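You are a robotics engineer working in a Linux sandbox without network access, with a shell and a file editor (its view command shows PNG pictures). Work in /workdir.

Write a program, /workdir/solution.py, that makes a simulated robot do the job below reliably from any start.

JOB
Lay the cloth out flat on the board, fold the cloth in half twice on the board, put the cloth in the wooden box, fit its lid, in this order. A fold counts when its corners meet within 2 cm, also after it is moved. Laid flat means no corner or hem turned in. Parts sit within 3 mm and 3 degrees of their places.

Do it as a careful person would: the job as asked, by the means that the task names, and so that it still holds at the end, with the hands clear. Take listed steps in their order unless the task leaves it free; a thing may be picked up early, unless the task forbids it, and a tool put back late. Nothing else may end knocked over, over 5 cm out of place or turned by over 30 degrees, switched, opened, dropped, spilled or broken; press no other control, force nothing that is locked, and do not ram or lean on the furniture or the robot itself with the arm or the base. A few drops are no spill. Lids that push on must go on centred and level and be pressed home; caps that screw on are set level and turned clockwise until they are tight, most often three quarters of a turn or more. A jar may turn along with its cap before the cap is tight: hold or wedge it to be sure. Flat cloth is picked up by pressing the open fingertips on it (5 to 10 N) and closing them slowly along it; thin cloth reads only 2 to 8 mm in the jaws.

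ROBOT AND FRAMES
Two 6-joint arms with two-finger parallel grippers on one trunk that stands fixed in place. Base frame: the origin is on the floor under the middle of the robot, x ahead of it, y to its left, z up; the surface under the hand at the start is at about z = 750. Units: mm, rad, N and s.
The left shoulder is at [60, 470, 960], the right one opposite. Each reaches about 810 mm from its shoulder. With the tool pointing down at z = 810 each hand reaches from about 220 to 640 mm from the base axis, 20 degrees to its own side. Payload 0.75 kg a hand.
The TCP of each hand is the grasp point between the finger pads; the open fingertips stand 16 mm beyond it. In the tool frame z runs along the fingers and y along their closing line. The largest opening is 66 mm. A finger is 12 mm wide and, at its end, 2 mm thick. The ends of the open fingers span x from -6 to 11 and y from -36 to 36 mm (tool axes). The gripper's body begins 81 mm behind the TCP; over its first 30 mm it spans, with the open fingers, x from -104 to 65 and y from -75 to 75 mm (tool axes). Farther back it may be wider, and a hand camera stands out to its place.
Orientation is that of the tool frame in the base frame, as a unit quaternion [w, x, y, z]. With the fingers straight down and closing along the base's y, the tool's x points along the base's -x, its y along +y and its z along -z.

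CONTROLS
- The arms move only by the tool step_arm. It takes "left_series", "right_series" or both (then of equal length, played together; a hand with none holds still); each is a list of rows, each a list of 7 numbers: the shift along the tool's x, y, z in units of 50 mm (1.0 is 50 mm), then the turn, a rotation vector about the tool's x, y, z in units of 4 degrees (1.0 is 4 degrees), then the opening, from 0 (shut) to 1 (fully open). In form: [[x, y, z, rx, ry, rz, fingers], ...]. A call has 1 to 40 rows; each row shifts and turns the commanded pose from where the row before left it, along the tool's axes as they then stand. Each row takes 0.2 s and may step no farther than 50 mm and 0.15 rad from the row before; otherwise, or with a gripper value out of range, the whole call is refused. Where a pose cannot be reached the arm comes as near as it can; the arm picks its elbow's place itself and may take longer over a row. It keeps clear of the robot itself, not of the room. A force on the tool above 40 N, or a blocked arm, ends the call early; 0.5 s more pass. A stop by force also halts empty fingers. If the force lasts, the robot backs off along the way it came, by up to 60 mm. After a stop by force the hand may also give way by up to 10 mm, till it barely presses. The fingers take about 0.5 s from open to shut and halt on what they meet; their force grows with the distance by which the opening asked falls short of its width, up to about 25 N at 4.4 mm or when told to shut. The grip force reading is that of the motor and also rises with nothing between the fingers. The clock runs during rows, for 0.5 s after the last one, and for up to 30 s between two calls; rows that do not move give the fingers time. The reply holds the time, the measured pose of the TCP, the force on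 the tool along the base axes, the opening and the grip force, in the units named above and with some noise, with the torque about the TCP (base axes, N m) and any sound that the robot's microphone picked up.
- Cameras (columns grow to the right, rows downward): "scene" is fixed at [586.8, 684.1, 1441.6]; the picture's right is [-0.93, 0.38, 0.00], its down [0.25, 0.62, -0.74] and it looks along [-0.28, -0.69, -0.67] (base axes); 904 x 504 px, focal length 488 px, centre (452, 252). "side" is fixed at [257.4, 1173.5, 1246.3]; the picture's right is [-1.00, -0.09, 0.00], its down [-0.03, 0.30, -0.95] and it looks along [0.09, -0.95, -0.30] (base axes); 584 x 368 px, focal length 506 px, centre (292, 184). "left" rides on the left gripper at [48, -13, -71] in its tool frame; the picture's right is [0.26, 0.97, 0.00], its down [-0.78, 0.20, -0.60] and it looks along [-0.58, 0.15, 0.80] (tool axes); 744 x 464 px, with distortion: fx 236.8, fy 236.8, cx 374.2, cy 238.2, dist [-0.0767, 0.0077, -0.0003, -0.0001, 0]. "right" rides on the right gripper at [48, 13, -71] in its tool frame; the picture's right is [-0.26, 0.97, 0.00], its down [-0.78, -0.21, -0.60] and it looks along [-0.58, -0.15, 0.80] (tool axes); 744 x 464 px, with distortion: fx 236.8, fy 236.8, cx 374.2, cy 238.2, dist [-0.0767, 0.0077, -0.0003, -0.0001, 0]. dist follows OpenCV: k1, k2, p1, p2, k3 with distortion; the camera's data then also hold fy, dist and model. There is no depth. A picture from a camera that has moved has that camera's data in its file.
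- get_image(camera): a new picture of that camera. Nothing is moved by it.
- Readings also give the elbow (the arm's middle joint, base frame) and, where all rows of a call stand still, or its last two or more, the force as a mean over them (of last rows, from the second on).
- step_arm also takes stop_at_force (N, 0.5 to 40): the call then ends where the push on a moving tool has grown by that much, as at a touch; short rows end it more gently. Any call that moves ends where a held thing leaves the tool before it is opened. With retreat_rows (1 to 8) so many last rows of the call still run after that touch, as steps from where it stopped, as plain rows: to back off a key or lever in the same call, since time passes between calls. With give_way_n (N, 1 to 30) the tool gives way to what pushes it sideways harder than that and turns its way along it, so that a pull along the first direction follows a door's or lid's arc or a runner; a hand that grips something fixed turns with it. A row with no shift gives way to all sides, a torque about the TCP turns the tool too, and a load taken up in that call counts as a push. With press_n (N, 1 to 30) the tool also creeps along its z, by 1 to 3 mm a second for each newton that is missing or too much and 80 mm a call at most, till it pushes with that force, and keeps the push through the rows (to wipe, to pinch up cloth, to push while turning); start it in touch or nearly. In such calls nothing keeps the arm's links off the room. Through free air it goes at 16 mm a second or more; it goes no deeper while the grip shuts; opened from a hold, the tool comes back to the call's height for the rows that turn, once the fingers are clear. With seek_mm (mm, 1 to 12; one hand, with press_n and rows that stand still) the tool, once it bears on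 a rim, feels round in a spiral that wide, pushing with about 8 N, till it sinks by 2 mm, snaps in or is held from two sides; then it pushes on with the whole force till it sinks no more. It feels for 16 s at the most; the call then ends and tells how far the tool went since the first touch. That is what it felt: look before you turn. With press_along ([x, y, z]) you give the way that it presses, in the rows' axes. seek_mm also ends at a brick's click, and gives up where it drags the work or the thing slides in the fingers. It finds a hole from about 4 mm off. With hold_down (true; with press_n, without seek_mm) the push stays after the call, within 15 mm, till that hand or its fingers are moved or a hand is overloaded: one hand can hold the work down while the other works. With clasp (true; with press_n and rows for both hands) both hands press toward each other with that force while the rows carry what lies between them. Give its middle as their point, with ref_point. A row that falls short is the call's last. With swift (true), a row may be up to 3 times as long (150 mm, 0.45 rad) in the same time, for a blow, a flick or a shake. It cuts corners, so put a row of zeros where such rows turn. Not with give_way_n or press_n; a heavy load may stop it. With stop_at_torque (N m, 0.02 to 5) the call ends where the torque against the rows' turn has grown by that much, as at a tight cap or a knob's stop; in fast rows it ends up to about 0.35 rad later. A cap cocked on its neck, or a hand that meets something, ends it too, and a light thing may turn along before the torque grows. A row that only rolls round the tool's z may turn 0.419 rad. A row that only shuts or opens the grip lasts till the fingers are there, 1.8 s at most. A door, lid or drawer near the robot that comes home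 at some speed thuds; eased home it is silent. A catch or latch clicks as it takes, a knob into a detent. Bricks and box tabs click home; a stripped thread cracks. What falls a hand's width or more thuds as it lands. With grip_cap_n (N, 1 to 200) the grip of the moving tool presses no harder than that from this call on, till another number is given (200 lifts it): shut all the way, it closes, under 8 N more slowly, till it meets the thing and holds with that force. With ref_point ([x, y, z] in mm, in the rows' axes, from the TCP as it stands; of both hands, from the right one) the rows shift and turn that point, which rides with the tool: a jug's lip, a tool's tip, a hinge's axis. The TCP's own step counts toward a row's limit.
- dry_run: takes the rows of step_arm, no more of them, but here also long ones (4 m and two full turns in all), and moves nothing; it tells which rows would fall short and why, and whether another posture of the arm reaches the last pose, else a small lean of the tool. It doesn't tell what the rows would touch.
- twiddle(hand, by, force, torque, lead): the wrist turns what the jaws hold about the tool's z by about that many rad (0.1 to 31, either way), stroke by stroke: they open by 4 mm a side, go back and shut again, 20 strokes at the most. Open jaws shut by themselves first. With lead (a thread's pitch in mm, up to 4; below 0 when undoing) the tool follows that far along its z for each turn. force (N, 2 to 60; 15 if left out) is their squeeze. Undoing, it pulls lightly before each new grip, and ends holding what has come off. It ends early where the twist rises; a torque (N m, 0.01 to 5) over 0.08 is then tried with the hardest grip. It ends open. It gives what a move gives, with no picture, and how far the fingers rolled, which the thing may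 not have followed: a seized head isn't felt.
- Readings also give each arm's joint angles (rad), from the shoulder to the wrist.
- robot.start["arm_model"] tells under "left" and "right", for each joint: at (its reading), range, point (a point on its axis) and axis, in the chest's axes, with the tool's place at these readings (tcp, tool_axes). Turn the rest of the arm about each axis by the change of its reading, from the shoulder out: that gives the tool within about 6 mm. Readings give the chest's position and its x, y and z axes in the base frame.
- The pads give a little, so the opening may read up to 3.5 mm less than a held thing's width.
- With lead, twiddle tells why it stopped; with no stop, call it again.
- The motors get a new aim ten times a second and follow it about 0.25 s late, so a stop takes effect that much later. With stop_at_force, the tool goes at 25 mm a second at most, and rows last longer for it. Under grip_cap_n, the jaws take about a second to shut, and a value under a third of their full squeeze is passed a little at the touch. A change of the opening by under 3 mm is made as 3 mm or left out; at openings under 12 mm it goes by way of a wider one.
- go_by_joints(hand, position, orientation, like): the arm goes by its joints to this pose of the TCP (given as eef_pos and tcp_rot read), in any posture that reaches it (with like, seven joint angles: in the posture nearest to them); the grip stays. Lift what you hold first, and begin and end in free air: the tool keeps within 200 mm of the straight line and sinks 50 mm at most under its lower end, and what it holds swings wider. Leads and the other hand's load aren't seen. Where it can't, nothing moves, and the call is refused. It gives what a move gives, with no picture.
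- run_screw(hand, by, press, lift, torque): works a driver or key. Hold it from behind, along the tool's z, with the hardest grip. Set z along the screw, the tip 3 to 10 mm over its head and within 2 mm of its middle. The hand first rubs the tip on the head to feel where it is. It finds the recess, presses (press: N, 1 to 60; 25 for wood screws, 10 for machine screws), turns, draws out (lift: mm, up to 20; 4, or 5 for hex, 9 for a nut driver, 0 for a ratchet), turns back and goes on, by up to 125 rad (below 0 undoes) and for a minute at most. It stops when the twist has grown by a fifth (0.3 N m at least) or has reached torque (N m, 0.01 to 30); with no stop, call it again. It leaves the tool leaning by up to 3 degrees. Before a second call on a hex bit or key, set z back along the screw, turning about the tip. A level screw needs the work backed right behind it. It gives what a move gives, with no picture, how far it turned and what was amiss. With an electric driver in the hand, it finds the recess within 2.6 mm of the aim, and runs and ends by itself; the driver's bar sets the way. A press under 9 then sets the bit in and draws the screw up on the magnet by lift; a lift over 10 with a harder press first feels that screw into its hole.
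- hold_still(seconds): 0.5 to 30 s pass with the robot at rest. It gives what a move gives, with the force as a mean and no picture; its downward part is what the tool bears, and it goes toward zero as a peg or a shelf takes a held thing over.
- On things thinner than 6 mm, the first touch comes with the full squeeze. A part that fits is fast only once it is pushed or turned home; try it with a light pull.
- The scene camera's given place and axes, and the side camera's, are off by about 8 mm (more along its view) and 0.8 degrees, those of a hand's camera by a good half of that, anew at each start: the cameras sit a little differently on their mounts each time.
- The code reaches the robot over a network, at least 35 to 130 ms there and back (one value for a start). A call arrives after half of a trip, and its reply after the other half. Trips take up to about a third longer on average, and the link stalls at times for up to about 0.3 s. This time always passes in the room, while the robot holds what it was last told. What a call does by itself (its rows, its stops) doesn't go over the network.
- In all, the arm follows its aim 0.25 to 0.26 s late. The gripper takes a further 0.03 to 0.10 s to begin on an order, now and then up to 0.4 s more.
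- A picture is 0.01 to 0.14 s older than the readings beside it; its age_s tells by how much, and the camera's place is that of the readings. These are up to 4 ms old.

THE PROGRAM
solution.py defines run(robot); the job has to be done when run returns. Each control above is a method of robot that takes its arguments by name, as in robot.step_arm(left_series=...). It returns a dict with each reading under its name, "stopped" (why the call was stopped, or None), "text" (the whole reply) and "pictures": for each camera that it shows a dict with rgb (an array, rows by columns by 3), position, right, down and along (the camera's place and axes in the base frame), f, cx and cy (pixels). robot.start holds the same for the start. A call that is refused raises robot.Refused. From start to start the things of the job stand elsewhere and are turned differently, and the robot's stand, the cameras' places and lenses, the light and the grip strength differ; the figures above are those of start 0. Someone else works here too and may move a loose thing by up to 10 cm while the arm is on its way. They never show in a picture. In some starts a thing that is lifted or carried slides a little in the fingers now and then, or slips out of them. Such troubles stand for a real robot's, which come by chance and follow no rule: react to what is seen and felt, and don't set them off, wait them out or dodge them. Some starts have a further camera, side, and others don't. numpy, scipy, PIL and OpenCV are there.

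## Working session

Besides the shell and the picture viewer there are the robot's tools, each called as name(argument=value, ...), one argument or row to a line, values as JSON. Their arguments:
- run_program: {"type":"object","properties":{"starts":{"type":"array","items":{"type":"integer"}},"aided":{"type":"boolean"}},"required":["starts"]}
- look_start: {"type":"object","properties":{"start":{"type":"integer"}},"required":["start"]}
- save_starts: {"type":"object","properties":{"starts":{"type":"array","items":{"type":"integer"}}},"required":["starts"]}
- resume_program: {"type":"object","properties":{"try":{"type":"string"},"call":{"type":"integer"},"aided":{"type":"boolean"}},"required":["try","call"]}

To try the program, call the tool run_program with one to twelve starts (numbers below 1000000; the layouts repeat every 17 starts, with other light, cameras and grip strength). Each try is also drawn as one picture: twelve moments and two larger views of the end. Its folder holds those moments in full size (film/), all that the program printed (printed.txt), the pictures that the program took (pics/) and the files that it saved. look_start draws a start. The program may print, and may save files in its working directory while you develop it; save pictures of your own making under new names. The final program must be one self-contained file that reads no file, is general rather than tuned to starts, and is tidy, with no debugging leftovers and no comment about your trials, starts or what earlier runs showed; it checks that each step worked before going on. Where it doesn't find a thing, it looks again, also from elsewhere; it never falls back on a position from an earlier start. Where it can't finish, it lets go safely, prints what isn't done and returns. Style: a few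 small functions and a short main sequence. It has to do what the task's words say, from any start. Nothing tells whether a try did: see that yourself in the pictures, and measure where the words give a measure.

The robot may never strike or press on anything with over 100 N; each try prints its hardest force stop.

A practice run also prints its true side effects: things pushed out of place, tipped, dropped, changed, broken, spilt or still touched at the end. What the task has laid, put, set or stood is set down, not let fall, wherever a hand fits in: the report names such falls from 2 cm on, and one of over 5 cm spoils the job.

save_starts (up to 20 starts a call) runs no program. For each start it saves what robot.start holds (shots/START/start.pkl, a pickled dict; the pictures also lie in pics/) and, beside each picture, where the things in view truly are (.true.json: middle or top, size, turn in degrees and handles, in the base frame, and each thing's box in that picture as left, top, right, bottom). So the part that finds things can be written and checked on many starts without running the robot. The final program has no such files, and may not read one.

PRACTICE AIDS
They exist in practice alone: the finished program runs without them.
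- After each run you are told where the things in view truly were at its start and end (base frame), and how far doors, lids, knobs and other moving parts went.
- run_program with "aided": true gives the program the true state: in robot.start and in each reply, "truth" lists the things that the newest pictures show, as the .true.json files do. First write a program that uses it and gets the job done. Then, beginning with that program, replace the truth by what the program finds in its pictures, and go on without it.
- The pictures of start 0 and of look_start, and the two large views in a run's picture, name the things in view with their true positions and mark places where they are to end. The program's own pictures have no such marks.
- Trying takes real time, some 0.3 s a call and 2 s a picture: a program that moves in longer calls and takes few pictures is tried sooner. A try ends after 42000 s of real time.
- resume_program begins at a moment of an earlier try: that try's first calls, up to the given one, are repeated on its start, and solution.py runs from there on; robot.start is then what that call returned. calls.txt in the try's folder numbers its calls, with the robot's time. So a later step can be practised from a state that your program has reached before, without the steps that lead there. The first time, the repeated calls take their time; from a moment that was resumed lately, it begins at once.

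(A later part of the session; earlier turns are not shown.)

```bash
cd /workdir && ls src dev && wc -l src/*.py dev/hem.py && cat mk.py && cat src/a_*.py src/b_*.py
```

```text
dev:
air.py
base.py
bk.py
bkv.py
e1.py
e10.py
e11.py
e12.py
e13.py
e14.py
e15.py
e16.py
e17.py
e18.py
e19.py
e2.py
e20.py
e21.py
e22.py
e23.py
e24.py
e25.py
e26.py
e27.py
e28.py
e3.py
e30.py
e4.py
e5.py
e6.py
e7.py
e8.py
e9.py
hem.py
kin.py
off.py
old_carryover.py
old_esight.py
old_fcloth.py
old_fcloth2.py
old_fcloth3.py
old_gfold.py
old_gfold2.py
old_gfold3.py
prim.py
spy.py
v054
v066
v070
vis.py

src:
a_head.py
b_arm.py
c_view.py
d_rig.py
e_sight.py
f_cloth.py
g_fold.py
h_box.py
i_main.py
   87 src/a_head.py
  131 src/b_arm.py
  131 src/c_view.py
  157 src/d_rig.py
  154 src/e_sight.py
  275 src/f_cloth.py
   90 src/g_fold.py
  107 src/h_box.py
   50 src/i_main.py
   35 dev/hem.py
 1217 total
#!/usr/bin/env python3
"""mk.py exp.py [try call]: src/*.py + spy + exp -> solution.py (state of the calibration taken from that try)"""
import sys,glob,pickle,py_compile,os
os.chdir('/workdir')
def views(d):
    f=open(f'/workdir/runs/{d}/views.pkl','rb')
    while True:
        try: yield pickle.load(f)
        except EOFError: return
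if __name__=='__main__':
    st=next(views(sys.argv[2]))['state'] if len(sys.argv)>2 else None
    open('solution.py','w').write(''.join(open(f).read() for f in sorted(glob.glob('src/*.py')))+f'\nSTATE={st!r}\nCALL0={sys.argv[3] if st else 0}\n'+open('dev/spy.py').read()+''.join(open(f).read() for f in sys.argv[1].split('+')))
    py_compile.compile('solution.py',doraise=True); os.system('date')
"""Spread a cloth on the board, fold it twice, put it in the wooden box and fit the lid.

Lengths are in mm and angles in rad, in the base frame. A hand's pose is the point between
its fingertips and the tool's rotation matrix.
"""
from collections import namedtuple
from contextlib import contextmanager, suppress
from itertools import combinations, permutations, product, zip_longest

import cv2
import numpy as np
from scipy import ndimage
from scipy.optimize import least_squares
from scipy.spatial.transform import Rotation

BOARD, BOARD_HEIGHT = 420.0, 6.0
CLOTH = 315.0
BOX, BOX_HEIGHT, BOX_DEPTH = 216.0, 45.0, 39.0
LID_HEIGHT, LID_PLATE, KNOB = 14.0, 7.0, 28.0
UPPER_ARM, FOREARM, HAND, FINGER = np.array([59.55, 0.0, 300.0]), 300.0, 215.7, 16.0
HOOK, PLUMB = np.array([365.0, 55.0, 1345.0]), np.array([390.0, 75.0, 955.0])
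X, Y, UP = np.eye(3)
DEG, QUARTER = np.pi / 180, np.pi / 2

Square = namedtuple("Square", "centre yaw")
Corner = namedtuple("Corner", "place inward misfit", defaults=(0.0,))
Step = namedtuple("Step", "tip rot opening", defaults=(None, None, None))


class Trouble(Exception):
    """A step could not be done as planned."""


# ---------------------------------------------------------------- geometry

def turn(vector):
    return cv2.Rodrigues(np.asarray(vector, float))[0]


def turn_between(first, second):
    return Rotation.from_matrix(first.T @ second).as_rotvec()


def length(vectors):
    return np.linalg.norm(vectors, axis=-1)


def mix(first, second, share):
    return first + (second - first) * share


def heading(angle):
    return np.array([np.cos(angle), np.sin(angle), 0.0])


def bearing(vector):
    return np.arctan2(vector[1], vector[0])


def wrap(angle, period=2 * np.pi):
    return (angle + period / 2) % period - period / 2


def place_on(square, ahead, left, up=0.0):
    """A point given from the middle of a square, along its sides."""
    return square.centre + turn(UP * square.yaw) @ np.array([ahead, left, up], float)


def off_centre(square, points):
    """How far points lie from the middle of a square, along whichever of its sides that is farther."""
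    return abs((points - square.centre) @ turn(UP * square.yaw))[..., :2].max(-1)


def shifted(steps, shift):
    return {arm: Step(step.tip + shift, step.rot) for arm, step in steps.items()}


def pointing(yaw, lean=0.0):
    """Fingers down with the camera facing yaw, and the fingertips leant that way."""
    return turn(UP * yaw) @ turn(-Y * lean) @ np.diag([-1.0, 1.0, -1.0])


def sideways(arm, yaw, lean, roll=0):
    """Fingers turned toward the other arm, leant up from straight down and rolled, by these degrees."""
    return pointing(-arm.side * yaw * DEG, lean * DEG) @ turn(-UP * arm.side * roll * DEG)


# ---------------------------------------------------------------- arms

class Arm:
    """Kinematics of one arm, with the errors of its joints, its foot and its camera."""

    SPREAD = np.r_[np.array([1, .5, .5, 3, 3, 4]) * DEG, 6, 4, 3, 6, 6, 6, [.5 * DEG] * 3, .01, 2, 2]
    BODY = np.array([(x, y * side, z) for side in (1, -1) for x, y, z in (
        (0, 40, 0), (0, 68, -80), (-30, 76, -97), (30, 76, -97), (-104, 25, -100), (68, 25, -90))])

    def __init__(self, name, reading):
        self.name, self.side = name, 1 if name == "left" else -1
        self.shoulder = np.array([60.0, 470.0 * self.side, 960.0])
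        self.mirror, self.backdrops = np.array([1, self.side, 1]), None
        self.error = np.zeros(len(self.SPREAD))
        self.read(reading)
        self.aim, self.opening = None, 1.0
        self.goal = Step(*self.pose())
        picture = reading["pictures"][name]
        self.mount = (self.goal.rot.T @ (picture["position"] - self.goal.tip),
                      self.goal.rot.T @ camera_axes(picture))

    def read(self, reading):
        self.joints = np.delete(reading[self.name + "_joint angles"], 2)
        self.joints[[0, 3, 5]] *= -self.side
        self.planned = self.joints
        self.width = reading[self.name + "_width"]
        self.squeeze = reading[self.name + "_grasp_force"]

    @property
    def holding(self):
        return self.opening == 0 and self.width > .7

    def forward(self, q):
        upper = turn(UP * q[0]) @ turn(Y * q[1])
        fore = upper @ turn(Y * (q[2] - QUARTER))
        rot = fore @ turn(X * q[3]) @ turn(Y * q[4]) @ turn(X * q[5]) @ turn(Y * QUARTER)
        return self.shoulder + upper @ UPPER_ARM + fore[:, 0] * FOREARM + rot[:, 2] * HAND, rot

    def pose(self, joints=None):
        """The true pose at these joint readings."""
        tip, rot = self.forward((self.joints if joints is None else joints) + self.error[:6])
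        return tip + self.error[6:9], rot

    def solve(self, tip, rot):
        """The joint readings at a true pose; NaN where it is too far."""
        wrist = tip - self.error[6:9] - rot[:, 2] * HAND - self.shoulder
        out, far, upper = length(wrist[:2]), length(wrist), length(UPPER_ARM)
        if far > upper + FOREARM:
            return np.full(6, np.nan)
        lean = np.arctan2(out, wrist[2])
        lean -= np.arccos((upper ** 2 + far ** 2 - FOREARM ** 2) / (2 * upper * far))
        dip = np.arctan2(upper * np.cos(lean) - wrist[2], out - upper * np.sin(lean))
        lean -= np.arctan2(UPPER_ARM[0], UPPER_ARM[2])
        m = (turn(UP * bearing(wrist)) @ turn(Y * dip)).T @ rot @ turn(-Y * QUARTER)
        return np.array([bearing(wrist), lean, dip - lean + QUARTER, np.arctan2(m[1, 0], -m[2, 0]),
                         np.arccos(m[0, 0]), np.arctan2(m[0, 1], m[0, 2])]) - self.error[:6]

    def reaches(self, tip, rot):
        """Whether the joints allow a pose and the hand keeps off the robot's base plate."""
        q = self.solve(tip, rot)
        body = tip + self.BODY @ rot.T
        over_plate = (body[:, 0] < 178) & (abs(body[:, 1]) < 660) & (body[:, 2] < 852)
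        return bool(q[1] < 1.19 and .55 < q[2] < 2.9 and abs(q[3]) < 2.9 and .25 < q[4] < 2.12
                    and abs(q[5]) < 2.95 and not over_plate.any())

    def step_to(self, tip, rot, opening=None, back=0.0):
        """A step to this pose, or back from it along the fingers, which lean as far as the arm's reach asks."""
        axis = heading(bearing(tip - self.shoulder) - QUARTER)
        for angle in sorted(np.arange(-30, 76, 3) * DEG, key=abs):
            leant = turn(axis * angle) @ rot
            if self.reaches(tip - leant[:, 2] * back, leant):
                return Step(tip - leant[:, 2] * back, leant, opening)
        raise Trouble(f"the {self.name} hand does not reach {np.round(tip)}")

    def level_step(self, tip, yaw, opening, slack=0, least=0):
        """A step to tip with both fingertips level, facing within slack degrees of yaw; or None."""
        leans = range(least or -36, 46, 3)
        for lean, off in sorted(product(leans, range(-slack, slack + 1, 10)),
                                key=lambda choice: abs(choice[0] - 5) + abs(choice[1])):
            rot = pointing(yaw + off * DEG, lean * DEG)
            if all(self.reaches(tip + UP * up, rot) for up in (-8, 60)):
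                return Step(tip, rot, opening)
        return None

    @staticmethod
    def lag(joints, motion):
        """How far friction and weight keep the joints behind their aim in a motion."""
        forward = np.array([.15, -.1 - .5 * joints[1], .13, .2, .13, .2])
        backward = -np.array([.15, 1.34 + 1.3 * joints[1], .9, .2, .35, .2])
        return mix(backward, forward, np.clip(.5 + motion / (.3 * DEG), 0, 1)) * DEG

    def rows(self, aims):
        """The rows of step_arm that lead through these joint angles."""
        poses = [self.forward(aim) for aim in aims]
        return np.array([[*(b - a - (b_rot - a_rot)[:, 2] * FINGER) @ a_rot / 50,
                          *turn_between(a_rot, b_rot) / (4 * DEG), self.opening]
                         for (a, a_rot), (b, b_rot) in zip(poses, poses[1:])])

    def rows_needed(self, step, speed):
        if step.tip is None:
            return 1
        rows = self.rows(np.linspace(self.planned, self.solve(step.tip, step.rot), 7))
        return int(6 * max(length(rows[:, :3]).max() * 250 / speed, length(rows[:, 3:6]).max() / 1.9) + 1.6)

    def rows_to(self, step, count):
        """Make a step the new goal. Gives its rows, which take up the lag as early as they can."""
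        opening, aims = self.opening, [self.aim] * (count + 1)
        self.opening = opening if step.opening is None else step.opening
        if step.tip is not None:
            start, self.planned, self.goal = self.planned, self.solve(step.tip, step.rot), step
            lags = self.aim - start, self.lag(self.planned, self.planned - start)
            for ramp in range(1, count + 1):
                aims = np.linspace(start, self.planned, count + 1)
                aims += mix(*lags, np.minimum(np.arange(count + 1) / ramp, 1)[:, None])
                if (length(self.rows(aims)[:, :6].reshape(-1, 2, 3)) < (1, 2.14)).all():
                    break
        self.aim, rows = aims[-1], self.rows(aims)
        rows[:, 6] = np.linspace(opening, self.opening, count + 1)[1:]
        return rows.tolist()

    def view(self, picture, joints=None):
        """A picture of this hand's camera, placed where the camera truly is."""
        tip, rot = self.pose(joints)
        place, axes = self.mount
        place = place + self.error[9:12]
        edges = [np.cross(Y, 12 * X - place)]
        edges += [np.cross([24, 0, 60], [8, 29 * side, 0] - place) * side for side in (1, -1)]
        return View(picture, tip + rot @ place, rot @ turn(self.error[12:15]) @ axes, self.error[15:],
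                    rot @ np.transpose(edges))
```

```bash
cd /workdir && cat src/c_*.py src/d_*.py
```

```text
# ---------------------------------------------------------------- pictures

def camera_axes(picture):
    axes = np.column_stack([picture[key] for key in ("right", "down", "along")])
    return Rotation.from_matrix(axes).as_matrix()


def developed(picture):
    return dict(picture, smooth=cv2.GaussianBlur(picture["rgb"].astype(np.float32), (0, 0), .7) + 4)


def warmth(colours):
    """Clearly positive on wood and on the board, clearly negative on the blue table."""
    return np.log(colours[..., 0] / colours[..., 2])


class View:
    """A picture with the place, axes and lens of its camera."""

    def __init__(self, picture, place, axes, lens_error=(0, 0, 0), fingers=-np.outer(UP, [1, 1, 1])):
        self.image, self.place, self.axes, self.fingers = picture["smooth"], place, axes, fingers
        self.focal = np.array([picture["f"], picture.get("fy", picture["f"])]) * (1 + lens_error[0])
        self.middle = np.array([picture["cx"], picture["cy"]]) - .5 + lens_error[1:]
        self.distortion = np.array(picture.get("dist", np.zeros(5)), float)

    def pixels(self, points):
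        seen = (points - self.place) @ self.axes
        x, y = np.moveaxis(seen[..., :2] / np.maximum(seen[..., 2:], 1.0), -1, 0)
        k1, k2, p1, p2, k3 = self.distortion
        r2 = np.minimum(x * x + y * y, 9)
        scale = 1 + r2 * (k1 + r2 * (k2 + r2 * k3)) + 2 * (p1 * y + p2 * x) * (r2 < 9)
        return np.stack([x * scale + p2 * r2, y * scale + p1 * r2], -1) * self.focal + self.middle

    def colours(self, pixels):
        """Colours at a 2-D array of pixels; black outside the picture."""
        pixels = np.clip(pixels, -9, 4000).astype(np.float32)
        return cv2.remap(self.image, pixels, None, cv2.INTER_LINEAR, borderValue=(4, 4, 4))

    def shows(self, points):
        """Whether points are in the picture, and before the open fingers or between them."""
        pixels = self.pixels(points)
        inside = (pixels > 2) & (pixels < np.array(self.image.shape[1::-1]) - 3)
        free = (points - self.place) @ self.fingers > 0
        return inside.all(-1) & (free[..., 0] | free[..., 1:].all(-1))


def slab_outline(square, size, height, eye):
    """Points on the outline of a square slab as seen from eye, and the outline's direction there."""
    points, ways = [], []
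    for out in (heading(square.yaw + k * QUARTER) for k in range(4)):
        middle, way = square.centre + out * size / 2, np.cross(UP, out)
        middle = middle - UP * height * ((eye - middle) @ out > 0)
        points += [middle + way * size * share for share in np.linspace(-.46, .46, 24)]
        ways += [way] * 24
    return np.array(points), np.array(ways)


def find_edges(view, points, ways, reach):
    """Where brown first gives way to blue across an expected outline: found, pixels, normals."""
    pixels = view.pixels(points)
    along = view.pixels(points + ways) - pixels
    normals = along[:, ::-1] * [-1, 1] / (length(along)[:, None] + 1e-9)
    offsets = np.arange(-reach - 3, reach + 3.1, .5)
    colours = view.colours(pixels[:, None] + offsets[:, None] * normals[:, None])
    warm, tint = warmth(colours), colours[..., 0] - colours[..., 2]
    crossing = (warm[:, :-12] > .3) & (warm[:, 12:] < -.17)
    crossing &= np.arange(crossing.shape[1]) < crossing.argmax(1)[:, None] + 12
    fall = (tint[:, 4:-8] - tint[:, 8:-4]) * crossing
    first = fall.argmax(1)
    profile = np.take_along_axis(tint, first[:, None] + np.arange(13), 1)
    brown = np.clip((profile - profile[:, -1:]) / (profile[:, :1] - profile[:, -1:] + 1e-6), 0, 1)
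    shift = offsets[first] + (brown.sum(1) - .5) / 2
    return fall.max(1) > 3, pixels + shift[:, None] * normals, normals


def fit_outlines(model, size, reaches, extra=lambda: ()):
    """Fit the size unknowns of model, which gives (view, points, ways) for each picture.

    The unknowns are in units of their expected spread. Gives them and the edge points that agree.
    """
    def misses(x):
        return np.concatenate([((view.pixels(points) - pixels) * normals).sum(1)[found]
                               for (view, points, _), (found, pixels, normals) in zip(model(x), edges)])

    def cost(x):
        miss = misses(x) * 8 / reach
        return np.r_[np.sign(miss) * np.sqrt(np.log1p(miss ** 2)), extra(), x]

    x = np.zeros(size)
    for reach in reaches:
        edges = [find_edges(*outline, reach) for outline in model(x)]
        x = least_squares(cost, x, max_nfev=12).x
    return x, int((abs(misses(x)) < 1.5).sum())


def ground(centre, yaw, half, pitch):
    """A level grid of points; its first index runs along yaw and its second to the left of that."""
    line = np.arange(-half, half + 1, pitch, dtype=float)
    return centre + line[:, None, None] * heading(yaw) + line[:, None] * heading(yaw + QUARTER)


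def find_square(view, around, half, size, allowed=lambda points: True):
    """The square of this size that is most brown within and most blue around, and its score."""
    best, inner = (-np.inf, None), int(size / 5) | 1
    for yaw in np.arange(0, 90, 3) * DEG:
        points = ground(around, yaw, half, 5)
        colours = view.colours(view.pixels(points))
        brown = (warmth(colours) > .3) & (colours[..., 0] > 1.12 * colours[..., 1]) & allowed(points)
        blue = (warmth(colours) < -.17).astype(float)
        rim = [ndimage.uniform_filter(blue, n) * n * n for n in (inner + 6, inner)]
        score = ndimage.uniform_filter(brown - blue, inner) + .5 * (rim[0] - rim[1]) / (12 * inner + 36)
        if score.max() > best[0]:
            best = score.max(), Square(points.reshape(-1, 3)[score.argmax()], yaw)
    return best


def fingertip_pixels(views, expected):
    """The inner end of each open finger: the peak of what stays colourless in all these pictures."""
    colour = np.mean([np.ptp(view.image, axis=2) for view in views], 0)
    parts = ndimage.label(colour < .45 * np.median(colour[:150]))[0]
    across = (expected[1] - expected[0]) / length(expected[1] - expected[0])
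    found = []
    for (column, row), inward in zip(expected.astype(int) - 45, (across, -across)):
        window = parts[row:row + 90, column:column + 90]
        finger = np.argwhere(window == np.bincount(window.ravel(), minlength=2)[1:].argmax() + 1)[:, ::-1]
        if not len(finger):
            return None
        found.append(finger[(finger @ (across[::-1] * [1, -1] + .7 * inward)).argmax()] + (column, row))
    return np.array(found)


# ---------------------------------------------------------------- moving

class Rig:
    """The robot: moves both arms together and takes pictures."""

    def __init__(self, robot):
        self.robot = robot
        self.arms = self.left, self.right = [Arm(name, robot.start) for name in ("left", "right")]
        self.scene_error, self.board = np.zeros(6), None

    def picture(self, camera):
        return developed(self.robot.get_image(camera=camera)["pictures"][camera])

    def scene(self, picture=None):
        picture = picture or self.picture("scene")
        return View(picture, picture["position"] + self.scene_error[:3],
                    turn(self.scene_error[3:]) @ camera_axes(picture))

    def look(self, arm):
        return arm.view(self.picture(arm.name))

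    def read(self, reading):
        for arm in (self.left, self.right):
            arm.read(reading)
        return reading["stopped"] or ("a hand fell short" if "out of reach" in reading["text"] else None)

    def anchor(self, arm):
        """Rows count from the commanded pose: make that the pose at which the hand stands."""
        arm.aim = arm.joints + arm.lag(arm.joints, 0)
        tip, rot = arm.forward(arm.aim)
        like = np.insert(arm.aim * np.where([1, 0, 0, 1, 0, 1], -arm.side, 1), 2, 0)
        try:
            self.read(self.robot.go_by_joints(
                hand=arm.name, position=(tip - rot[:, 2] * FINGER).tolist(), like=like.tolist(),
                orientation=np.roll(Rotation.from_matrix(rot).as_quat(), 1).tolist()))
        except self.robot.Refused as refusal:
            print("going on from the pose as read:", refusal)

    def move(self, paths, speed=220.0, tries=3, **options):
        """Take each hand along its steps, all in time with each other."""
        loaded = [arm for arm in paths if arm.holding and all(not step.opening for step in paths[arm])]
        for arm, steps in paths.items():
            if any(step.tip is not None and np.isnan(arm.solve(*step[:2])).any() for step in steps):
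                raise Trouble(f"the way is out of the {arm.name} hand's reach")
            if arm.aim is None:
                self.anchor(arm)
        rows = {arm: [] for arm in paths}
        for steps in zip_longest(*paths.values(), fillvalue=Step()):
            count = max(arm.rows_needed(step, speed) for arm, step in zip(paths, steps))
            for arm, step in zip(paths, steps):
                rows[arm] += arm.rows_to(step, count)
        for first in range(0, len(rows[arm]), 40):
            series = {arm.name + "_series": rows[arm][first:first + 40] for arm in paths}
            stopped = self.read(self.robot.step_arm(**series, **options))
            if stopped:
                break
        if stopped or options:
            for arm in paths:
                arm.aim, arm.goal = None, Step(*arm.pose())
        if not all(arm.holding for arm in loaded):
            raise Trouble("a hand lost its hold")
        if stopped:
            # The stop for a lost load also comes when only a loose layer of cloth leaves the fingers.
            if tries == 1 or not ("left the tool" in stopped or "fell short" in stopped):
                raise Trouble(stopped)
            passed = np.argmin([length(step.tip - arm.goal.tip) for step in paths[arm] if step.tip is not None] or 0)
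            self.move({arm: steps[passed:] for arm, steps in paths.items()}, speed, tries - 1)

    def carry(self, *targets, speed=200.0, **options):
        """Take the hands through these targets as if a bar joined them."""
        arms = list(targets[0])
        paths = {arm: [] for arm in arms}
        for start, end in zip([{arm: arm.goal for arm in arms}, *targets], targets):
            tips = np.array([[target[arm].tip for arm in arms] for target in (start, end)])
            middles = tips.mean(1)
            spokes = tips - middles[:, None]
            swing = wrap(bearing(spokes[1, 0]) - bearing(spokes[0, 0]))
            turns = {arm: turn_between(start[arm].rot, end[arm].rot) for arm in arms}
            count = max(*length(tips[1] - tips[0]) / 60, *length(list(turns.values())) / .35)
            for share in np.linspace(0, 1, int(count) + 2)[1:]:
                for arm, first, last in zip(arms, *spokes):
                    spoke = turn(UP * swing * share) @ mix(first, turn(-UP * swing) @ last, share)
                    rot = start[arm].rot @ turn(turns[arm] * share)
                    paths[arm].append(arm.step_to(mix(*middles, share) + spoke, rot))
        self.move(paths, speed, **options)

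    def press(self, holds, force, openings, slide=0.0, **options):
        """Press down while the fingers go through these openings; open hands slide apart by so much a row."""
        series = {arm.name + "_series": [
            [0, slide / 50 * arm.side * np.sign(hold.rot[1, 1] * opening), 0, 0, 0, 0, min(opening, hold.opening or 1)]
            for opening in openings] for arm, hold in holds.items()}
        along = -np.mean([arm.pose()[1][2] for arm in holds], 0)
        stopped = self.read(self.robot.step_arm(**series, press_n=force, press_along=along.tolist(), **options))
        for arm, rows in zip(holds, series.values()):
            arm.aim, arm.goal, arm.opening = None, Step(*arm.pose()), rows[-1][6]
        return stopped

    def feel_board(self, arms):
        """Correct the height of hands whose fingertips are pressed on the board."""
        for arm in arms:
            if off_centre(self.board, arm.goal.tip) < BOARD / 2 - 20:
                arm.error[8] += np.clip(self.board.centre[2] + 1.5 - arm.goal.tip[2], -5, 5) / 2

    def rise(self, arm):
        """A step straight up, clear of what stands on the table."""
        return arm.step_to(arm.goal.tip + UP * max(self.board.centre[2] + 120 - arm.goal.tip[2], 0), arm.goal.rot)

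    def park(self, arms):
        """Take these hands out of the way, each to its own side."""
        if arms:
            self.move({arm: [self.rise(arm), arm.step_to(arm.shoulder + [300, 60 * arm.side, 70], pointing(0))]
                       for arm in arms})

    def grip(self, arms, opening):
        self.move({arm: [Step(opening=opening)] for arm in arms})


def calibrate(rig):
    """Find the board, and fit the errors of the arms and cameras to its edges seen from many sides."""
    scene = rig.picture("scene")
    score, rough = find_square(rig.scene(scene), np.array([400.0, -150.0, 746.0]), 850, BOARD)
    if score < .7:
        raise Trouble("the board is not in view")
    rough = Square(rough.centre, wrap(rough.yaw + 20 * DEG, QUARTER) - 20 * DEG)
    rig.arms = [arm for arm in rig.arms if length(rough.centre - arm.shoulder) < 900]
    shots = []
    for ahead, out, up, yaw, lean in ((-60, 230, 260, 30, -10), (-90, 190, 150, -10, -5), (0, 330, 230, 85, 5),
                                      (90, 270, 190, 130, 5), (40, 200, 290, 80, -5)):
        rig.move({arm: [arm.step_to(place_on(rough, ahead, out * arm.side, up),
                                    pointing(rough.yaw - yaw * DEG * arm.side, lean * DEG), 1.0), Step(), Step()]
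                  for arm in rig.arms})
        shots += [(arm, rig.picture(arm.name), arm.joints) for arm in rig.arms]

    def finger_ends(arm):
        picture, joints = next(shot[1:] for shot in shots if shot[0] is arm)
        tip, rot = arm.pose(joints)
        return arm.view(picture, joints).pixels(tip + np.array([[8, -33.4, 0], [8, 33.4, 0]]) @ rot.T)

    def finger_misses():
        return 2 * np.ravel([finger_ends(arm) - seen for arm, seen in ends.items() if seen is not None])

    def model(x):
        rig.board = Square(rough.centre + x[:3] * 25, rough.yaw + x[3] * 3 * DEG)
        rig.scene_error = x[4:10] * np.repeat([10, .8 * DEG], 3)
        for arm, error in zip(rig.arms, x[10:].reshape(len(rig.arms), -1)):
            arm.error = error * Arm.SPREAD
        views = [rig.scene(scene)] + [arm.view(picture, joints) for arm, picture, joints in shots]
        return [(view, *slab_outline(rig.board, BOARD, BOARD_HEIGHT, view.place)) for view in views]

    ends = {arm: fingertip_pixels([arm.view(*shot[1:]) for shot in shots if shot[0] is arm], finger_ends(arm))
            for arm in rig.arms}
    x, agreeing = fit_outlines(model, 10 + len(Arm.SPREAD) * len(rig.arms), (45, 25, 10, 4), finger_misses)
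    model(x)
    if agreeing < 25 * len(shots):
        raise Trouble("the cameras do not agree on the board")
```

```bash
cd /workdir && cat src/e_*.py src/f_*.py
```

```text
# ---------------------------------------------------------------- seeing the cloth

class Cloth:
    """The cloth as seen from above: a level grid with its footprint."""

    PITCH = 2.0

    def __init__(self, views, around, board, half=300):
        self.points = ground(np.r_[around[:2], board.centre[2] + 2], 0, half, self.PITCH)
        shown = np.array([view.shows(self.points) for view in views])
        colours = np.array([view.colours(view.pixels(self.points)) for view in views])
        pale = np.array([self.pale(view, seen, board) for view, seen in zip(views, colours)])
        allowed = (self.points[..., 0] > 150) | (abs(self.points[..., 1]) > 680)
        allowed &= (abs((self.points - board.centre) @ turn(UP * board.yaw)) < (280, 590, 9)).all(-1)
        parts = ndimage.label(ndimage.binary_opening(
            (pale | ~shown).all(0) & pale.any(0) & allowed, np.ones((3, 3))))[0]
        largest = parts == np.bincount(parts.ravel(), minlength=2)[1:].argmax() + 1
        self.mask = ndimage.binary_fill_holes(ndimage.binary_closing(largest, np.ones((3, 3))))
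        self.whole = ndimage.binary_erosion(shown.any(0), iterations=3)[self.mask].all()
        self.cells = self.points[self.mask]
        self.share = len(self.cells) * (self.PITCH / CLOTH) ** 2

    @staticmethod
    def pale(view, colours, board):
        """Which colours are neither blue like the table nor as dark or as yellow as the board."""
        brown = view.colours(view.pixels(ground(*board, BOARD / 2 - 6, 6)))
        brown = brown[(warmth(brown) > .33) & (brown[..., 0] > np.maximum(1.17 * brown[..., 1], 70))]
        _, board_green, board_blue = np.median(brown, 0) if len(brown) > 200 else (130, 100, 75)
        green, blue = colours[..., 1], colours[..., 2]
        warm = warmth(colours) > -.12
        bright = blue > np.maximum(1.25 * board_blue, .58 * ndimage.maximum_filter(blue * warm, 7))
        return ndimage.binary_closing(warm & bright & (green / blue < .96 * board_green / board_blue))

    def at(self, layer, points):
        cells = (np.asarray(points) - self.points[0, 0])[..., :2] / self.PITCH
        return ndimage.map_coordinates(layer.astype(float), np.moveaxis(cells, -1, 0), order=1)

    def corner(self, first, second):
        """Where the edges meet that face these two ways."""
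        inner = self.cells[(self.cells @ (first + second)).argmax()] - 32 * (first + second)
        steps, band = np.arange(.5, 60)[:, None, None], np.arange(-20, 21, 4)[:, None]
        return inner + sum(way * np.median(self.at(self.mask, inner + steps * way + band * other).sum(0))
                           for way, other in permutations((first, second)))

    def frame(self, near):
        """The rectangle around the cloth: its middle, its yaw nearest to near, and its two sizes."""
        middle, sizes, angle = cv2.minAreaRect(self.cells[:, :2].astype(np.float32))
        quarters = round((near - angle * DEG) / QUARTER)
        return np.r_[middle, self.cells[0, 2]], angle * DEG + quarters * QUARTER, np.roll(sizes, quarters)

    def outer_corners(self, near):
        """The corners of the cloth as a rectangle: far left, near left, near right and far right."""
        way, across, _ = turn(UP * self.frame(near)[1]).T
        return np.array([self.corner(way * out, across * side) for out, side in ((1, 1), (-1, 1), (-1, -1), (1, -1))])

    def tip(self, toward):
        """The tip of the outline that comes nearest to a place."""
        place = self.cells[length(self.cells - toward).argmin()]
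        return Corner(place, bearing(self.cells[length(self.cells - place) < 45].mean(0) - place))

    def square_corners(self):
        """The places where the outline is most like a right angle, the best first."""
        line = np.arange(-21, 70, self.PITCH)
        wedge, found = np.float32(np.minimum.outer(line, line) > 0), []
        for yaw in np.arange(0, 360, 4) * DEG:
            points = ground(self.cells.mean(0), yaw, 300, self.PITCH)
            misfit = cv2.matchTemplate(np.float32(self.at(self.mask, points)), wedge, cv2.TM_SQDIFF) / wedge.size
            found += [Corner(points[i + 10:i + 12, j + 10:j + 12].mean((0, 1)), yaw + QUARTER / 2, misfit[i, j])
                      for i, j in np.argwhere((misfit == ndimage.minimum_filter(misfit, 31)) & (misfit < .14))]
        found.sort(key=lambda corner: corner.misfit)
        return [corner for k, corner in enumerate(found)
                if all(length(corner.place - better.place) > 50 for better in found[:k])]


class Hanging:
    """The lower end of the hanging cloth: the space that hides the backdrop in all these level views."""

    def __init__(self, views, backdrops, around):
        points = np.array([ground(around + UP * up, 0, 111, 3) for up in range(-66, 130, 3)])
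        inside = np.all([self.hides(*pair, points.reshape(len(points), -1, 3)) for pair in zip(views, backdrops)], 0)
        parts = ndimage.label(inside.reshape(points.shape[:3]), np.ones((3, 3, 3)))[0]
        self.cells = points[parts == np.bincount(parts.ravel(), minlength=2)[1:].argmax() + 1]
        if len(self.cells) < 300:
            raise Trouble("no cloth hangs from the hand")
        self.tip = self.cells[self.cells[:, 2] < self.cells[2, 2] + 5].mean(0)
        angles = np.array([bearing(self.tip - view.place) for view in views])
        self.widths = np.array([np.ptp(self.section(33) @ heading(angle + QUARTER)) for angle in angles])
        self.yaw = min(product(np.arange(0, 180, 4) * DEG, (55, 70, 90)), key=lambda guess: length(
            np.hypot(np.sin(guess[0] - angles) * guess[1], 12) - self.widths))[0]

    @staticmethod
    def hides(view, backdrop, points):
        now, before = (np.log(each.colours(each.pixels(points - view.place + each.place)) + 10)
                       for each in (view, backdrop))
        change = now - before - np.median((now - before)[view.shows(points) & (before[..., 1] > before[..., 2] + .2)
                                                         & (abs((now - before) @ (1, -1.5, .5)) < .05)], 0)
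        return (abs(change @ (1, -1.5, .5)) > .09) | (abs(change[..., 1]) > .35)

    def section(self, up):
        """The cells that lie this high above the tip."""
        off = abs(self.cells[:, 2] - self.tip[2] - up)
        return self.cells[off < off.min() + 4]


def level_views(rig, arm):
    """Pictures of the space under the other hand's hook, from three sides."""
    views = []
    for angle, yaw in ((94, 94), (72, 82), (50, 86)):
        rot = sideways(arm, yaw, 90, 4)
        eye = PLUMB * (1, -arm.side, 1) - heading(-arm.side * angle * DEG) * 245
        rig.move({arm: [arm.step_to(eye - rot @ arm.mount[0], rot, .2), Step()]})
        views.append(rig.look(arm))
    return views


def watch(rig, holder, arm):
    end = Hanging(level_views(rig, arm), arm.backdrops, PLUMB * holder.mirror)
    SAY('watch', (end.tip - holder.goal.tip).round(), round(wrap(-arm.side * end.yaw / DEG - 90, 180) + 90), end.widths.round(), 'err', rig.robot.nearest(end.tip))
    return end


def lookout(arm, centre):
    """A pose from which this hand's camera sees the surroundings of centre, clear of the fingers."""
    for back, off in product(range(190, 600, 50), (90, 75, 60, 45)):
        yaw, lean = -arm.side * off * DEG, np.arctan2(back + 160, 440) - 22 * DEG
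        tip, rot = centre - heading(yaw) * back + UP * 370, pointing(yaw, lean) @ turn(UP * arm.side * 10 * DEG)
        if arm.reaches(tip, rot):
            return Step(tip, rot, 1.0)
    raise Trouble(f"the {arm.name} hand cannot look at {np.round(centre)}")


def survey(rig, centre):
    """Lift the hands and take a picture of centre with each of them."""
    if any(arm.holding for arm in rig.arms):
        let_go(rig)
    rig.move({arm: [rig.rise(arm), lookout(arm, centre), Step()] for arm in rig.arms})
    return [rig.look(arm) for arm in rig.arms]


def find_cloth(rig, expected):
    """Look for the cloth where it is expected, then all along the table."""
    for centre in (expected, *(place_on(rig.board, 0, left) for left in (0, 360, -250))):
        for _ in range(2):
            cloth = Cloth(survey(rig, centre), centre, rig.board)
            if cloth.share < .07:
                break
            if cloth.whole:
                return cloth
            centre = cloth.cells.mean(0)
        else:
            return cloth
    raise Trouble("the cloth is not in view")


# ---------------------------------------------------------------- spreading the cloth

def work_place(rig, ahead=32, aside=28):
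    """A place at most so far from the middle of the board, drawn toward where both hands reach best."""
    toward = (np.array([420.0, 0, 0]) - rig.board.centre) @ turn(UP * rig.board.yaw)
    return place_on(rig.board, np.clip(toward[0], -ahead, ahead), np.clip(toward[1], -aside, aside))


def apart(holds):
    """Whether two hands at these poses keep off each other."""
    (first, first_rot, _), (second, second_rot, _) = holds.values()
    way = heading(bearing(second - first))
    body = np.vstack([Arm.BODY, [(side * 45, 0, -HAND) for side in (1, -1)]])
    return (body @ first_rot.T @ way).max() - (body @ second_rot.T @ way).min() + 20 < length(second - first)


def pinch(rig, holds, force=7, slide=0.0):
    """Press the open fingertips down and close them slowly on the cloth. Gives where they were pressed."""
    if not all(holds.values()):
        raise Trouble("the cloth is out of reach")
    rig.park([arm for arm in rig.arms if arm not in holds and not arm.holding])
    rig.move({arm: [arm.step_to(hold.tip + UP * 110, *hold[1:])] for arm, hold in holds.items()}, tries=1)
    pressed = {}
    for tilt in (0, 1.5 * DEG, -1.5 * DEG):
        rig.move({arm: [Step(hold.tip + UP * up, hold.rot @ turn(X * tilt)) for up in (50, 20, 7)]
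                  for arm, hold in holds.items()}, 130)
        rig.press(holds, force, [1.0] * 8)
        rig.feel_board(holds)
        pressed.update({arm: Step(arm.goal.tip, hold.rot) for arm, hold in holds.items()})
        widest = max(hold.opening for hold in holds.values())
        stopped = rig.press(holds, force, [*np.arange(widest - .06, .17, -.06), 0.0, 0.0], slide, grip_cap_n=22)
        for squeeze in (23, 24):
            if stopped or min(arm.squeeze for arm in holds) < 12:
                stopped = rig.press(holds, min(force, 8), [0.0] * 3, grip_cap_n=squeeze)
        holds = {arm: Step(*hold[:2], min(hold.opening + .12, 1)) for arm, hold in holds.items() if not arm.holding}
        if not holds:
            return pressed
        rig.move({arm: [arm.step_to(arm.goal.tip + UP * 30, hold.rot), Step(opening=hold.opening)]
                  for arm, hold in holds.items()})
    raise Trouble("the fingers did not catch the cloth")


def let_go(rig):
    """Lower what hangs in the hands to the board, and open them."""
    loaded = [arm for arm in rig.arms if arm.holding and arm.goal.tip[2] > rig.board.centre[2] + 40]
    if loaded:
        arm = max(loaded, key=lambda arm: arm.goal.tip[2])
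        others = [other for other in rig.arms if other is not arm]
        with suppress(Trouble):
            rig.grip(others, 1.0)
            rig.park(others)
            rig.move({arm: [arm.step_to(work_place(rig) + Y * arm.side * aside + UP * up, sideways(arm, 45, 20))
                            for aside, up in ((-50, 330), (0, 170), (80, 15))]})
    rig.grip(rig.arms, 1.0)


def lay_down(rig, ends, way, drop):
    """Trail the hanging cloth onto the board along way, till the hands are at ends."""
    path = [shifted(ends, (UP * up - way * back) * drop) for back, up in (
        (1.2, 1.1), (1.18, 1.0), (.97, .88), (.54, .54), (.28, .18), (.17, .04), (0, 0))]
    rig.carry(path[0])
    rig.carry(*path[1:], speed=160)


def tip_hold(arm, tip):
    """A pose with the fingers astride a tip, or as nearly so as the arm reaches; or None."""
    place = tip.place + heading(tip.inward) * 21
    outward = bearing(place - arm.shoulder)
    facing = outward + wrap(tip.inward - outward, np.pi)
    return arm.level_step(place, facing, 1.0, 20) or arm.level_step(place, facing, .8, 90)


def corner_hold(arm, corner, way, across=17):
    """A pose with both fingers on a corner, closing along the hem that runs most nearly this way; or None."""
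    other, hem = sorted((heading(corner.inward + sign * QUARTER / 2) for sign in (1, -1)), key=way.dot)
    tip = corner.place + hem * 37 + other * across
    outward = bearing(tip - arm.shoulder) / 2
    return arm.level_step(tip, outward + wrap(bearing(other) - outward, np.pi), .73, 20)


def turned(hold, tip, angle):
    """The pose of a hold, moved to tip and turned by this angle, or as far as suits the wrist."""
    return Step(tip, pointing(np.clip(wrap(bearing(hold.rot[:, 1]) - QUARTER) + angle, -1.6, 1.6)))


def hang(rig, holder, hook=HOOK, yaw=90):
    """Hold the cloth high over the table, and let it come to rest."""
    rig.carry({holder: Step(hook * holder.mirror, sideways(holder, yaw, 84 - (HOOK - hook)[2] / 6))})
    rig.move({holder: [Step()] * 2})


def turn_edge_on(rig, holder, arm):
    """Turn and shift the hanging cloth till a hem of its lowest corner faces the free hand. Gives that end."""
    posture = np.r_[holder.goal.tip * holder.mirror, -holder.side * bearing(holder.goal.rot[:, 2]) / DEG]
    for last in (False, False, True):
        try:
            end = watch(rig, holder, arm)
            wanted = posture + [*(PLUMB - end.tip * holder.mirror), holder.side * end.yaw / DEG - 93]
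        except Trouble:
            if last:
                raise
            end, wanted = None, posture - (0, 0, 120, 0)
        wanted = np.clip([*wanted[:3], wrap(wanted[3] - 55, 180) + 55], (325, 35, 1195, 5), (385, 110, 1345, 105))
        if last or end and (abs(wanted - posture) < (40, 40, 45, 20)).all():
            return end
        posture = wanted
        hang(rig, holder, posture[:3], posture[3])
        SAY('turned', wanted.round())


def bite(rig, arm, end, up, beyond, roll, opening):
    """Close the fingers on both faces of a hanging corner, this far above its tip and beyond its middle."""
    rot = sideways(arm, 90 + np.clip(wrap(-arm.side * end.yaw / DEG - 90, 180), -13, 15), 88, roll)
    middle = end.section(up).mean(0)
    tip = end.tip + UP * up + rot[:, 2] * beyond + np.clip(middle - end.tip, -30, 30) * (X + Y)
    rig.move({arm: [Step(opening=1.0), arm.step_to(tip, rot, 1.0, beyond + 130)]})
    rig.move({arm: [arm.step_to(tip, rot, 1.0, back) for back in (60, 0)]}, 120)
    rig.robot.both(('at',), [arm])
    rig.grip([arm], .3)
    rig.move({arm: [Step(opening=opening), Step(), Step()]}, grip_cap_n=200 if opening else 22)
    rig.robot.both(('bit', arm.width, arm.squeeze, -rig.robot.nearest(arm.goal.tip) @ rot), [arm])
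    return arm.holding and arm.squeeze > 2


def comb(rig, arm, end):
    """Draw the lowest corner through the lightly shut fingers, which opens whatever is turned in."""
    bite(rig, arm, end, 48, 25, 0, .033)
    tip, rot, _ = arm.goal
    heights = np.linspace(tip[2], max(tip[2] - 140, rig.board.centre[2] + 90), 4)
    rig.move({arm: [arm.step_to(np.r_[tip[:2], z], rot) for z in heights[1:]]}, 60)
    SAY('combed', arm.width, arm.squeeze, (arm.pose()[0] - tip).round())
    rig.move({arm: [Step(opening=1.0), arm.step_to(arm.goal.tip + UP * 40, rot, 1.0, 140)]})


def bring_level(rig, postures):
    """Bring the upper and the lower hand to one height, each by way of two sideways postures."""
    upper, lower = postures
    spoke = Y * min(length(upper.goal.tip - lower.goal.tip) - 40, 300) / 2
    rig.move({arm: [arm.step_to(np.array([400, 0, 1080]) + turn(X * tilt * upper.side) @ spoke * arm.side,
                                sideways(arm, *angles)) for tilt, angles in zip((.7, 0), postures[arm])]
              for arm in postures}, 150)


def hand_over(rig, holder, arm):
    """Leave the cloth to the lower hand, which hangs it up again."""
    bring_level(rig, {holder: ((70, 70), (90, 60)), arm: ((90, 88, 135), (90, 80, 60))})
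    rig.grip([holder], 1.0)
    rig.move({holder: [holder.step_to(holder.goal.tip, holder.goal.rot, 1.0, 70),
                       holder.step_to(np.array([380, holder.side * 130, 1000.0]), sideways(holder, 92, 80))],
              arm: [arm.step_to(np.array([400, arm.side * 140, 1160.0]), sideways(arm, 80, 75))]}, 150)
    hang(rig, arm)


def first_tip(rig, cloth):
    """A hand and the squarest tip of the crumpled cloth that it reaches, or else the one nearest to the board."""
    places = [corner.place for corner in cloth.square_corners() if corner.place[1] > rig.board.centre[1] - BOARD / 2]
    for tip in map(cloth.tip, [*places, cloth.cells.mean(0) + Y * 500, work_place(rig)]):
        for arm in sorted(rig.arms, key=lambda arm: -arm.side * tip.place[1]):
            if tip_hold(arm, tip):
                return arm, tip
    raise Trouble("the cloth is out of reach")


def open_up(rig, holder, tip):
    """Hang the cloth by a tip, comb out two opposite corners and lay it down in one slant fold.

    The fold runs from one of them to the hem beside the other, and so leaves both ends of a hem uncovered.
    """
    for arm in rig.arms:
        if not arm.backdrops:
            rig.park(rig.arms)
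            arm.backdrops = level_views(rig, arm)
    arm = rig.arms[holder is rig.left]
    pinch(rig, {holder: tip_hold(holder, tip)})
    SAY('pinched', holder.name, holder.width, rig.robot.nearest(holder.goal.tip))
    rig.carry({holder: Step(mix(holder.goal.tip, work_place(rig), .3) + UP * 280, holder.goal.rot)})
    rig.move({holder: [holder.step_to(HOOK * holder.mirror, sideways(holder, 45, 84))]})
    hang(rig, holder)
    for count in range(3):
        comb(rig, arm, turn_edge_on(rig, holder, arm))
        end = turn_edge_on(rig, holder, arm)
        if count and length(end.tip - holder.goal.tip) > 370:
            break
        if bite(rig, arm, end, 26, 12, 180, 0.0):
            hand_over(rig, holder, arm)
            holder, arm = arm, holder
    if not any(bite(rig, arm, end, 68, beyond, 180, 0.0) for beyond in (-30, -5)):
        raise Trouble("the fingers missed the hem")
    span, middle = length(holder.goal.tip - arm.goal.tip), work_place(rig) * (Y + UP) + [285, -36 * arm.side, 20]
    bring_level(rig, {holder: ((15, 55, 50), (-90, 0)), arm: ((85, 50, 180), (-90, 0))})
    rig.robot.both('level')
    lay_down(rig, {hand: Step(middle + Y * hand.side * span / 2, sideways(hand, -90, 0)) for hand in rig.arms}, -X, 250)
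    rig.robot.both('laid')
    rig.grip(rig.arms, 1.0)


def hem_holds(rig, cloth):
    """Holds on both ends of one hem that lies uncovered, and the length that it lacks; or None."""
    def rating(pair):
        return sum(corner.misfit + .03 * np.cos(corner.inward) for corner in pair)

    corners = [corner for corner in cloth.square_corners() if corner.misfit < .08]
    for left, right in sorted(permutations(corners, 2), key=rating):
        hem = left.place - right.place
        way, angles = hem / length(hem), wrap(np.array([right.inward, left.inward + np.pi]) - bearing(hem))
        if 265 < length(hem) < 335 and way[1] > -.1 and angles.prod() < 0 and abs(abs(angles) - .8).max() < .45:
            holds = {rig.left: corner_hold(rig.left, left, -way), rig.right: corner_hold(rig.right, right, way)}
            if all(holds.values()) and apart(holds):
                return holds, CLOTH - length(hem)
    return None


def lay_flat(rig, cloth, holds, lack):
    """Hang the cloth by both ends of a hem, trail it onto the board and draw the pinched ridges out."""
    hem = holds[rig.left].tip - holds[rig.right].tip
    way, across, _ = turn(UP * rig.board.yaw).T
    way = way * np.sign(np.cross(hem, cloth.cells.mean(0) - holds[rig.right].tip)[2])
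    pinch(rig, holds, slide=-2.0)
    span = length(rig.left.goal.tip - rig.right.goal.tip) + lack - 6
    SAY('pinched pair', [(a.width, np.sort(length(rig.robot.corners() - a.goal.tip))[:2].round()) for a in holds], round(lack), round(span), int(way[0] > 0))
    ends = {arm: turned(hold, work_place(rig) - X * 6 + way * 138 + across * arm.side * span / 2 + UP * 8,
                        bearing(across) - bearing(hem)) for arm, hold in holds.items()}
    rig.carry(shifted(holds, UP * 200 + (cloth.cells.mean(0) - holds[rig.right].tip - hem / 2) / 2))
    lay_down(rig, ends, way, 285)
    rig.press(ends, 3, [0.0] * 6 + [*np.linspace(.2, .6, 7)], slide=4.0)


def stroke(rig, corners, height):
    """Sweep the shut fingers at this height from inside the cloth out over these corners."""
    ends = {arm: arm.level_step(corner.place - heading(corner.inward) * 10, -arm.side * 20 * DEG, .1, 40)
            for arm, corner in corners.items()}
    if all(ends.values()):
        rig.move({arm: [rig.rise(arm)] for arm in corners})
        for speed, path in ((220, ((80, 110), (80, 30))), (60, ((80, height), (40, height), (0, height), (0, 40)))):
            rig.move({arm: [arm.step_to(end.tip + heading(corners[arm].inward) * inside + UP * up, *end[1:])
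                            for inside, up in path] for arm, end in ends.items()}, speed)


def lies_flat(cloth, board):
    """Whether the cloth is a full square with four sharp corners, all on the board."""
    corners = cloth.outer_corners(board.yaw)
    sides = length(corners - np.roll(corners, 1, 0))
    blunt = max(length(cloth.cells - corner).min() for corner in corners)
    SAY('flat?', round(cloth.share, 2), sides.round(), round(blunt, 1), int(off_centre(board, corners).max()), [round(float(c.misfit), 3) for c in cloth.square_corners()[:5]])
    return cloth.share > .95 and sides.min() > CLOTH - 15 and blunt < 9 and off_centre(board, corners).max() < BOARD / 2 - 4


def spread(rig):
    """Open the cloth up and lay it down till it lies flat on the board."""
    place = place_on(rig.board, 0, 300)
    for _ in range(P['rounds']):
        with recovering(rig):
            cloth, place = find_cloth(rig, place), work_place(rig)
            if lies_flat(cloth, rig.board):
                return cloth
            hem = hem_holds(rig, cloth)
            if hem:
                lay_flat(rig, cloth, *hem)
            else:
                open_up(rig, *first_tip(rig, cloth))
    raise Trouble("the cloth does not come to lie flat")


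@contextmanager
def recovering(rig):
    """Report trouble, let go safely and carry on."""
    try:
        yield
    except (Trouble, rig.robot.Refused) as trouble:
        SAY('TROUBLE', [arm.width for arm in rig.arms])
        print(trouble)
        with suppress(Trouble, rig.robot.Refused):
            let_go(rig)
```

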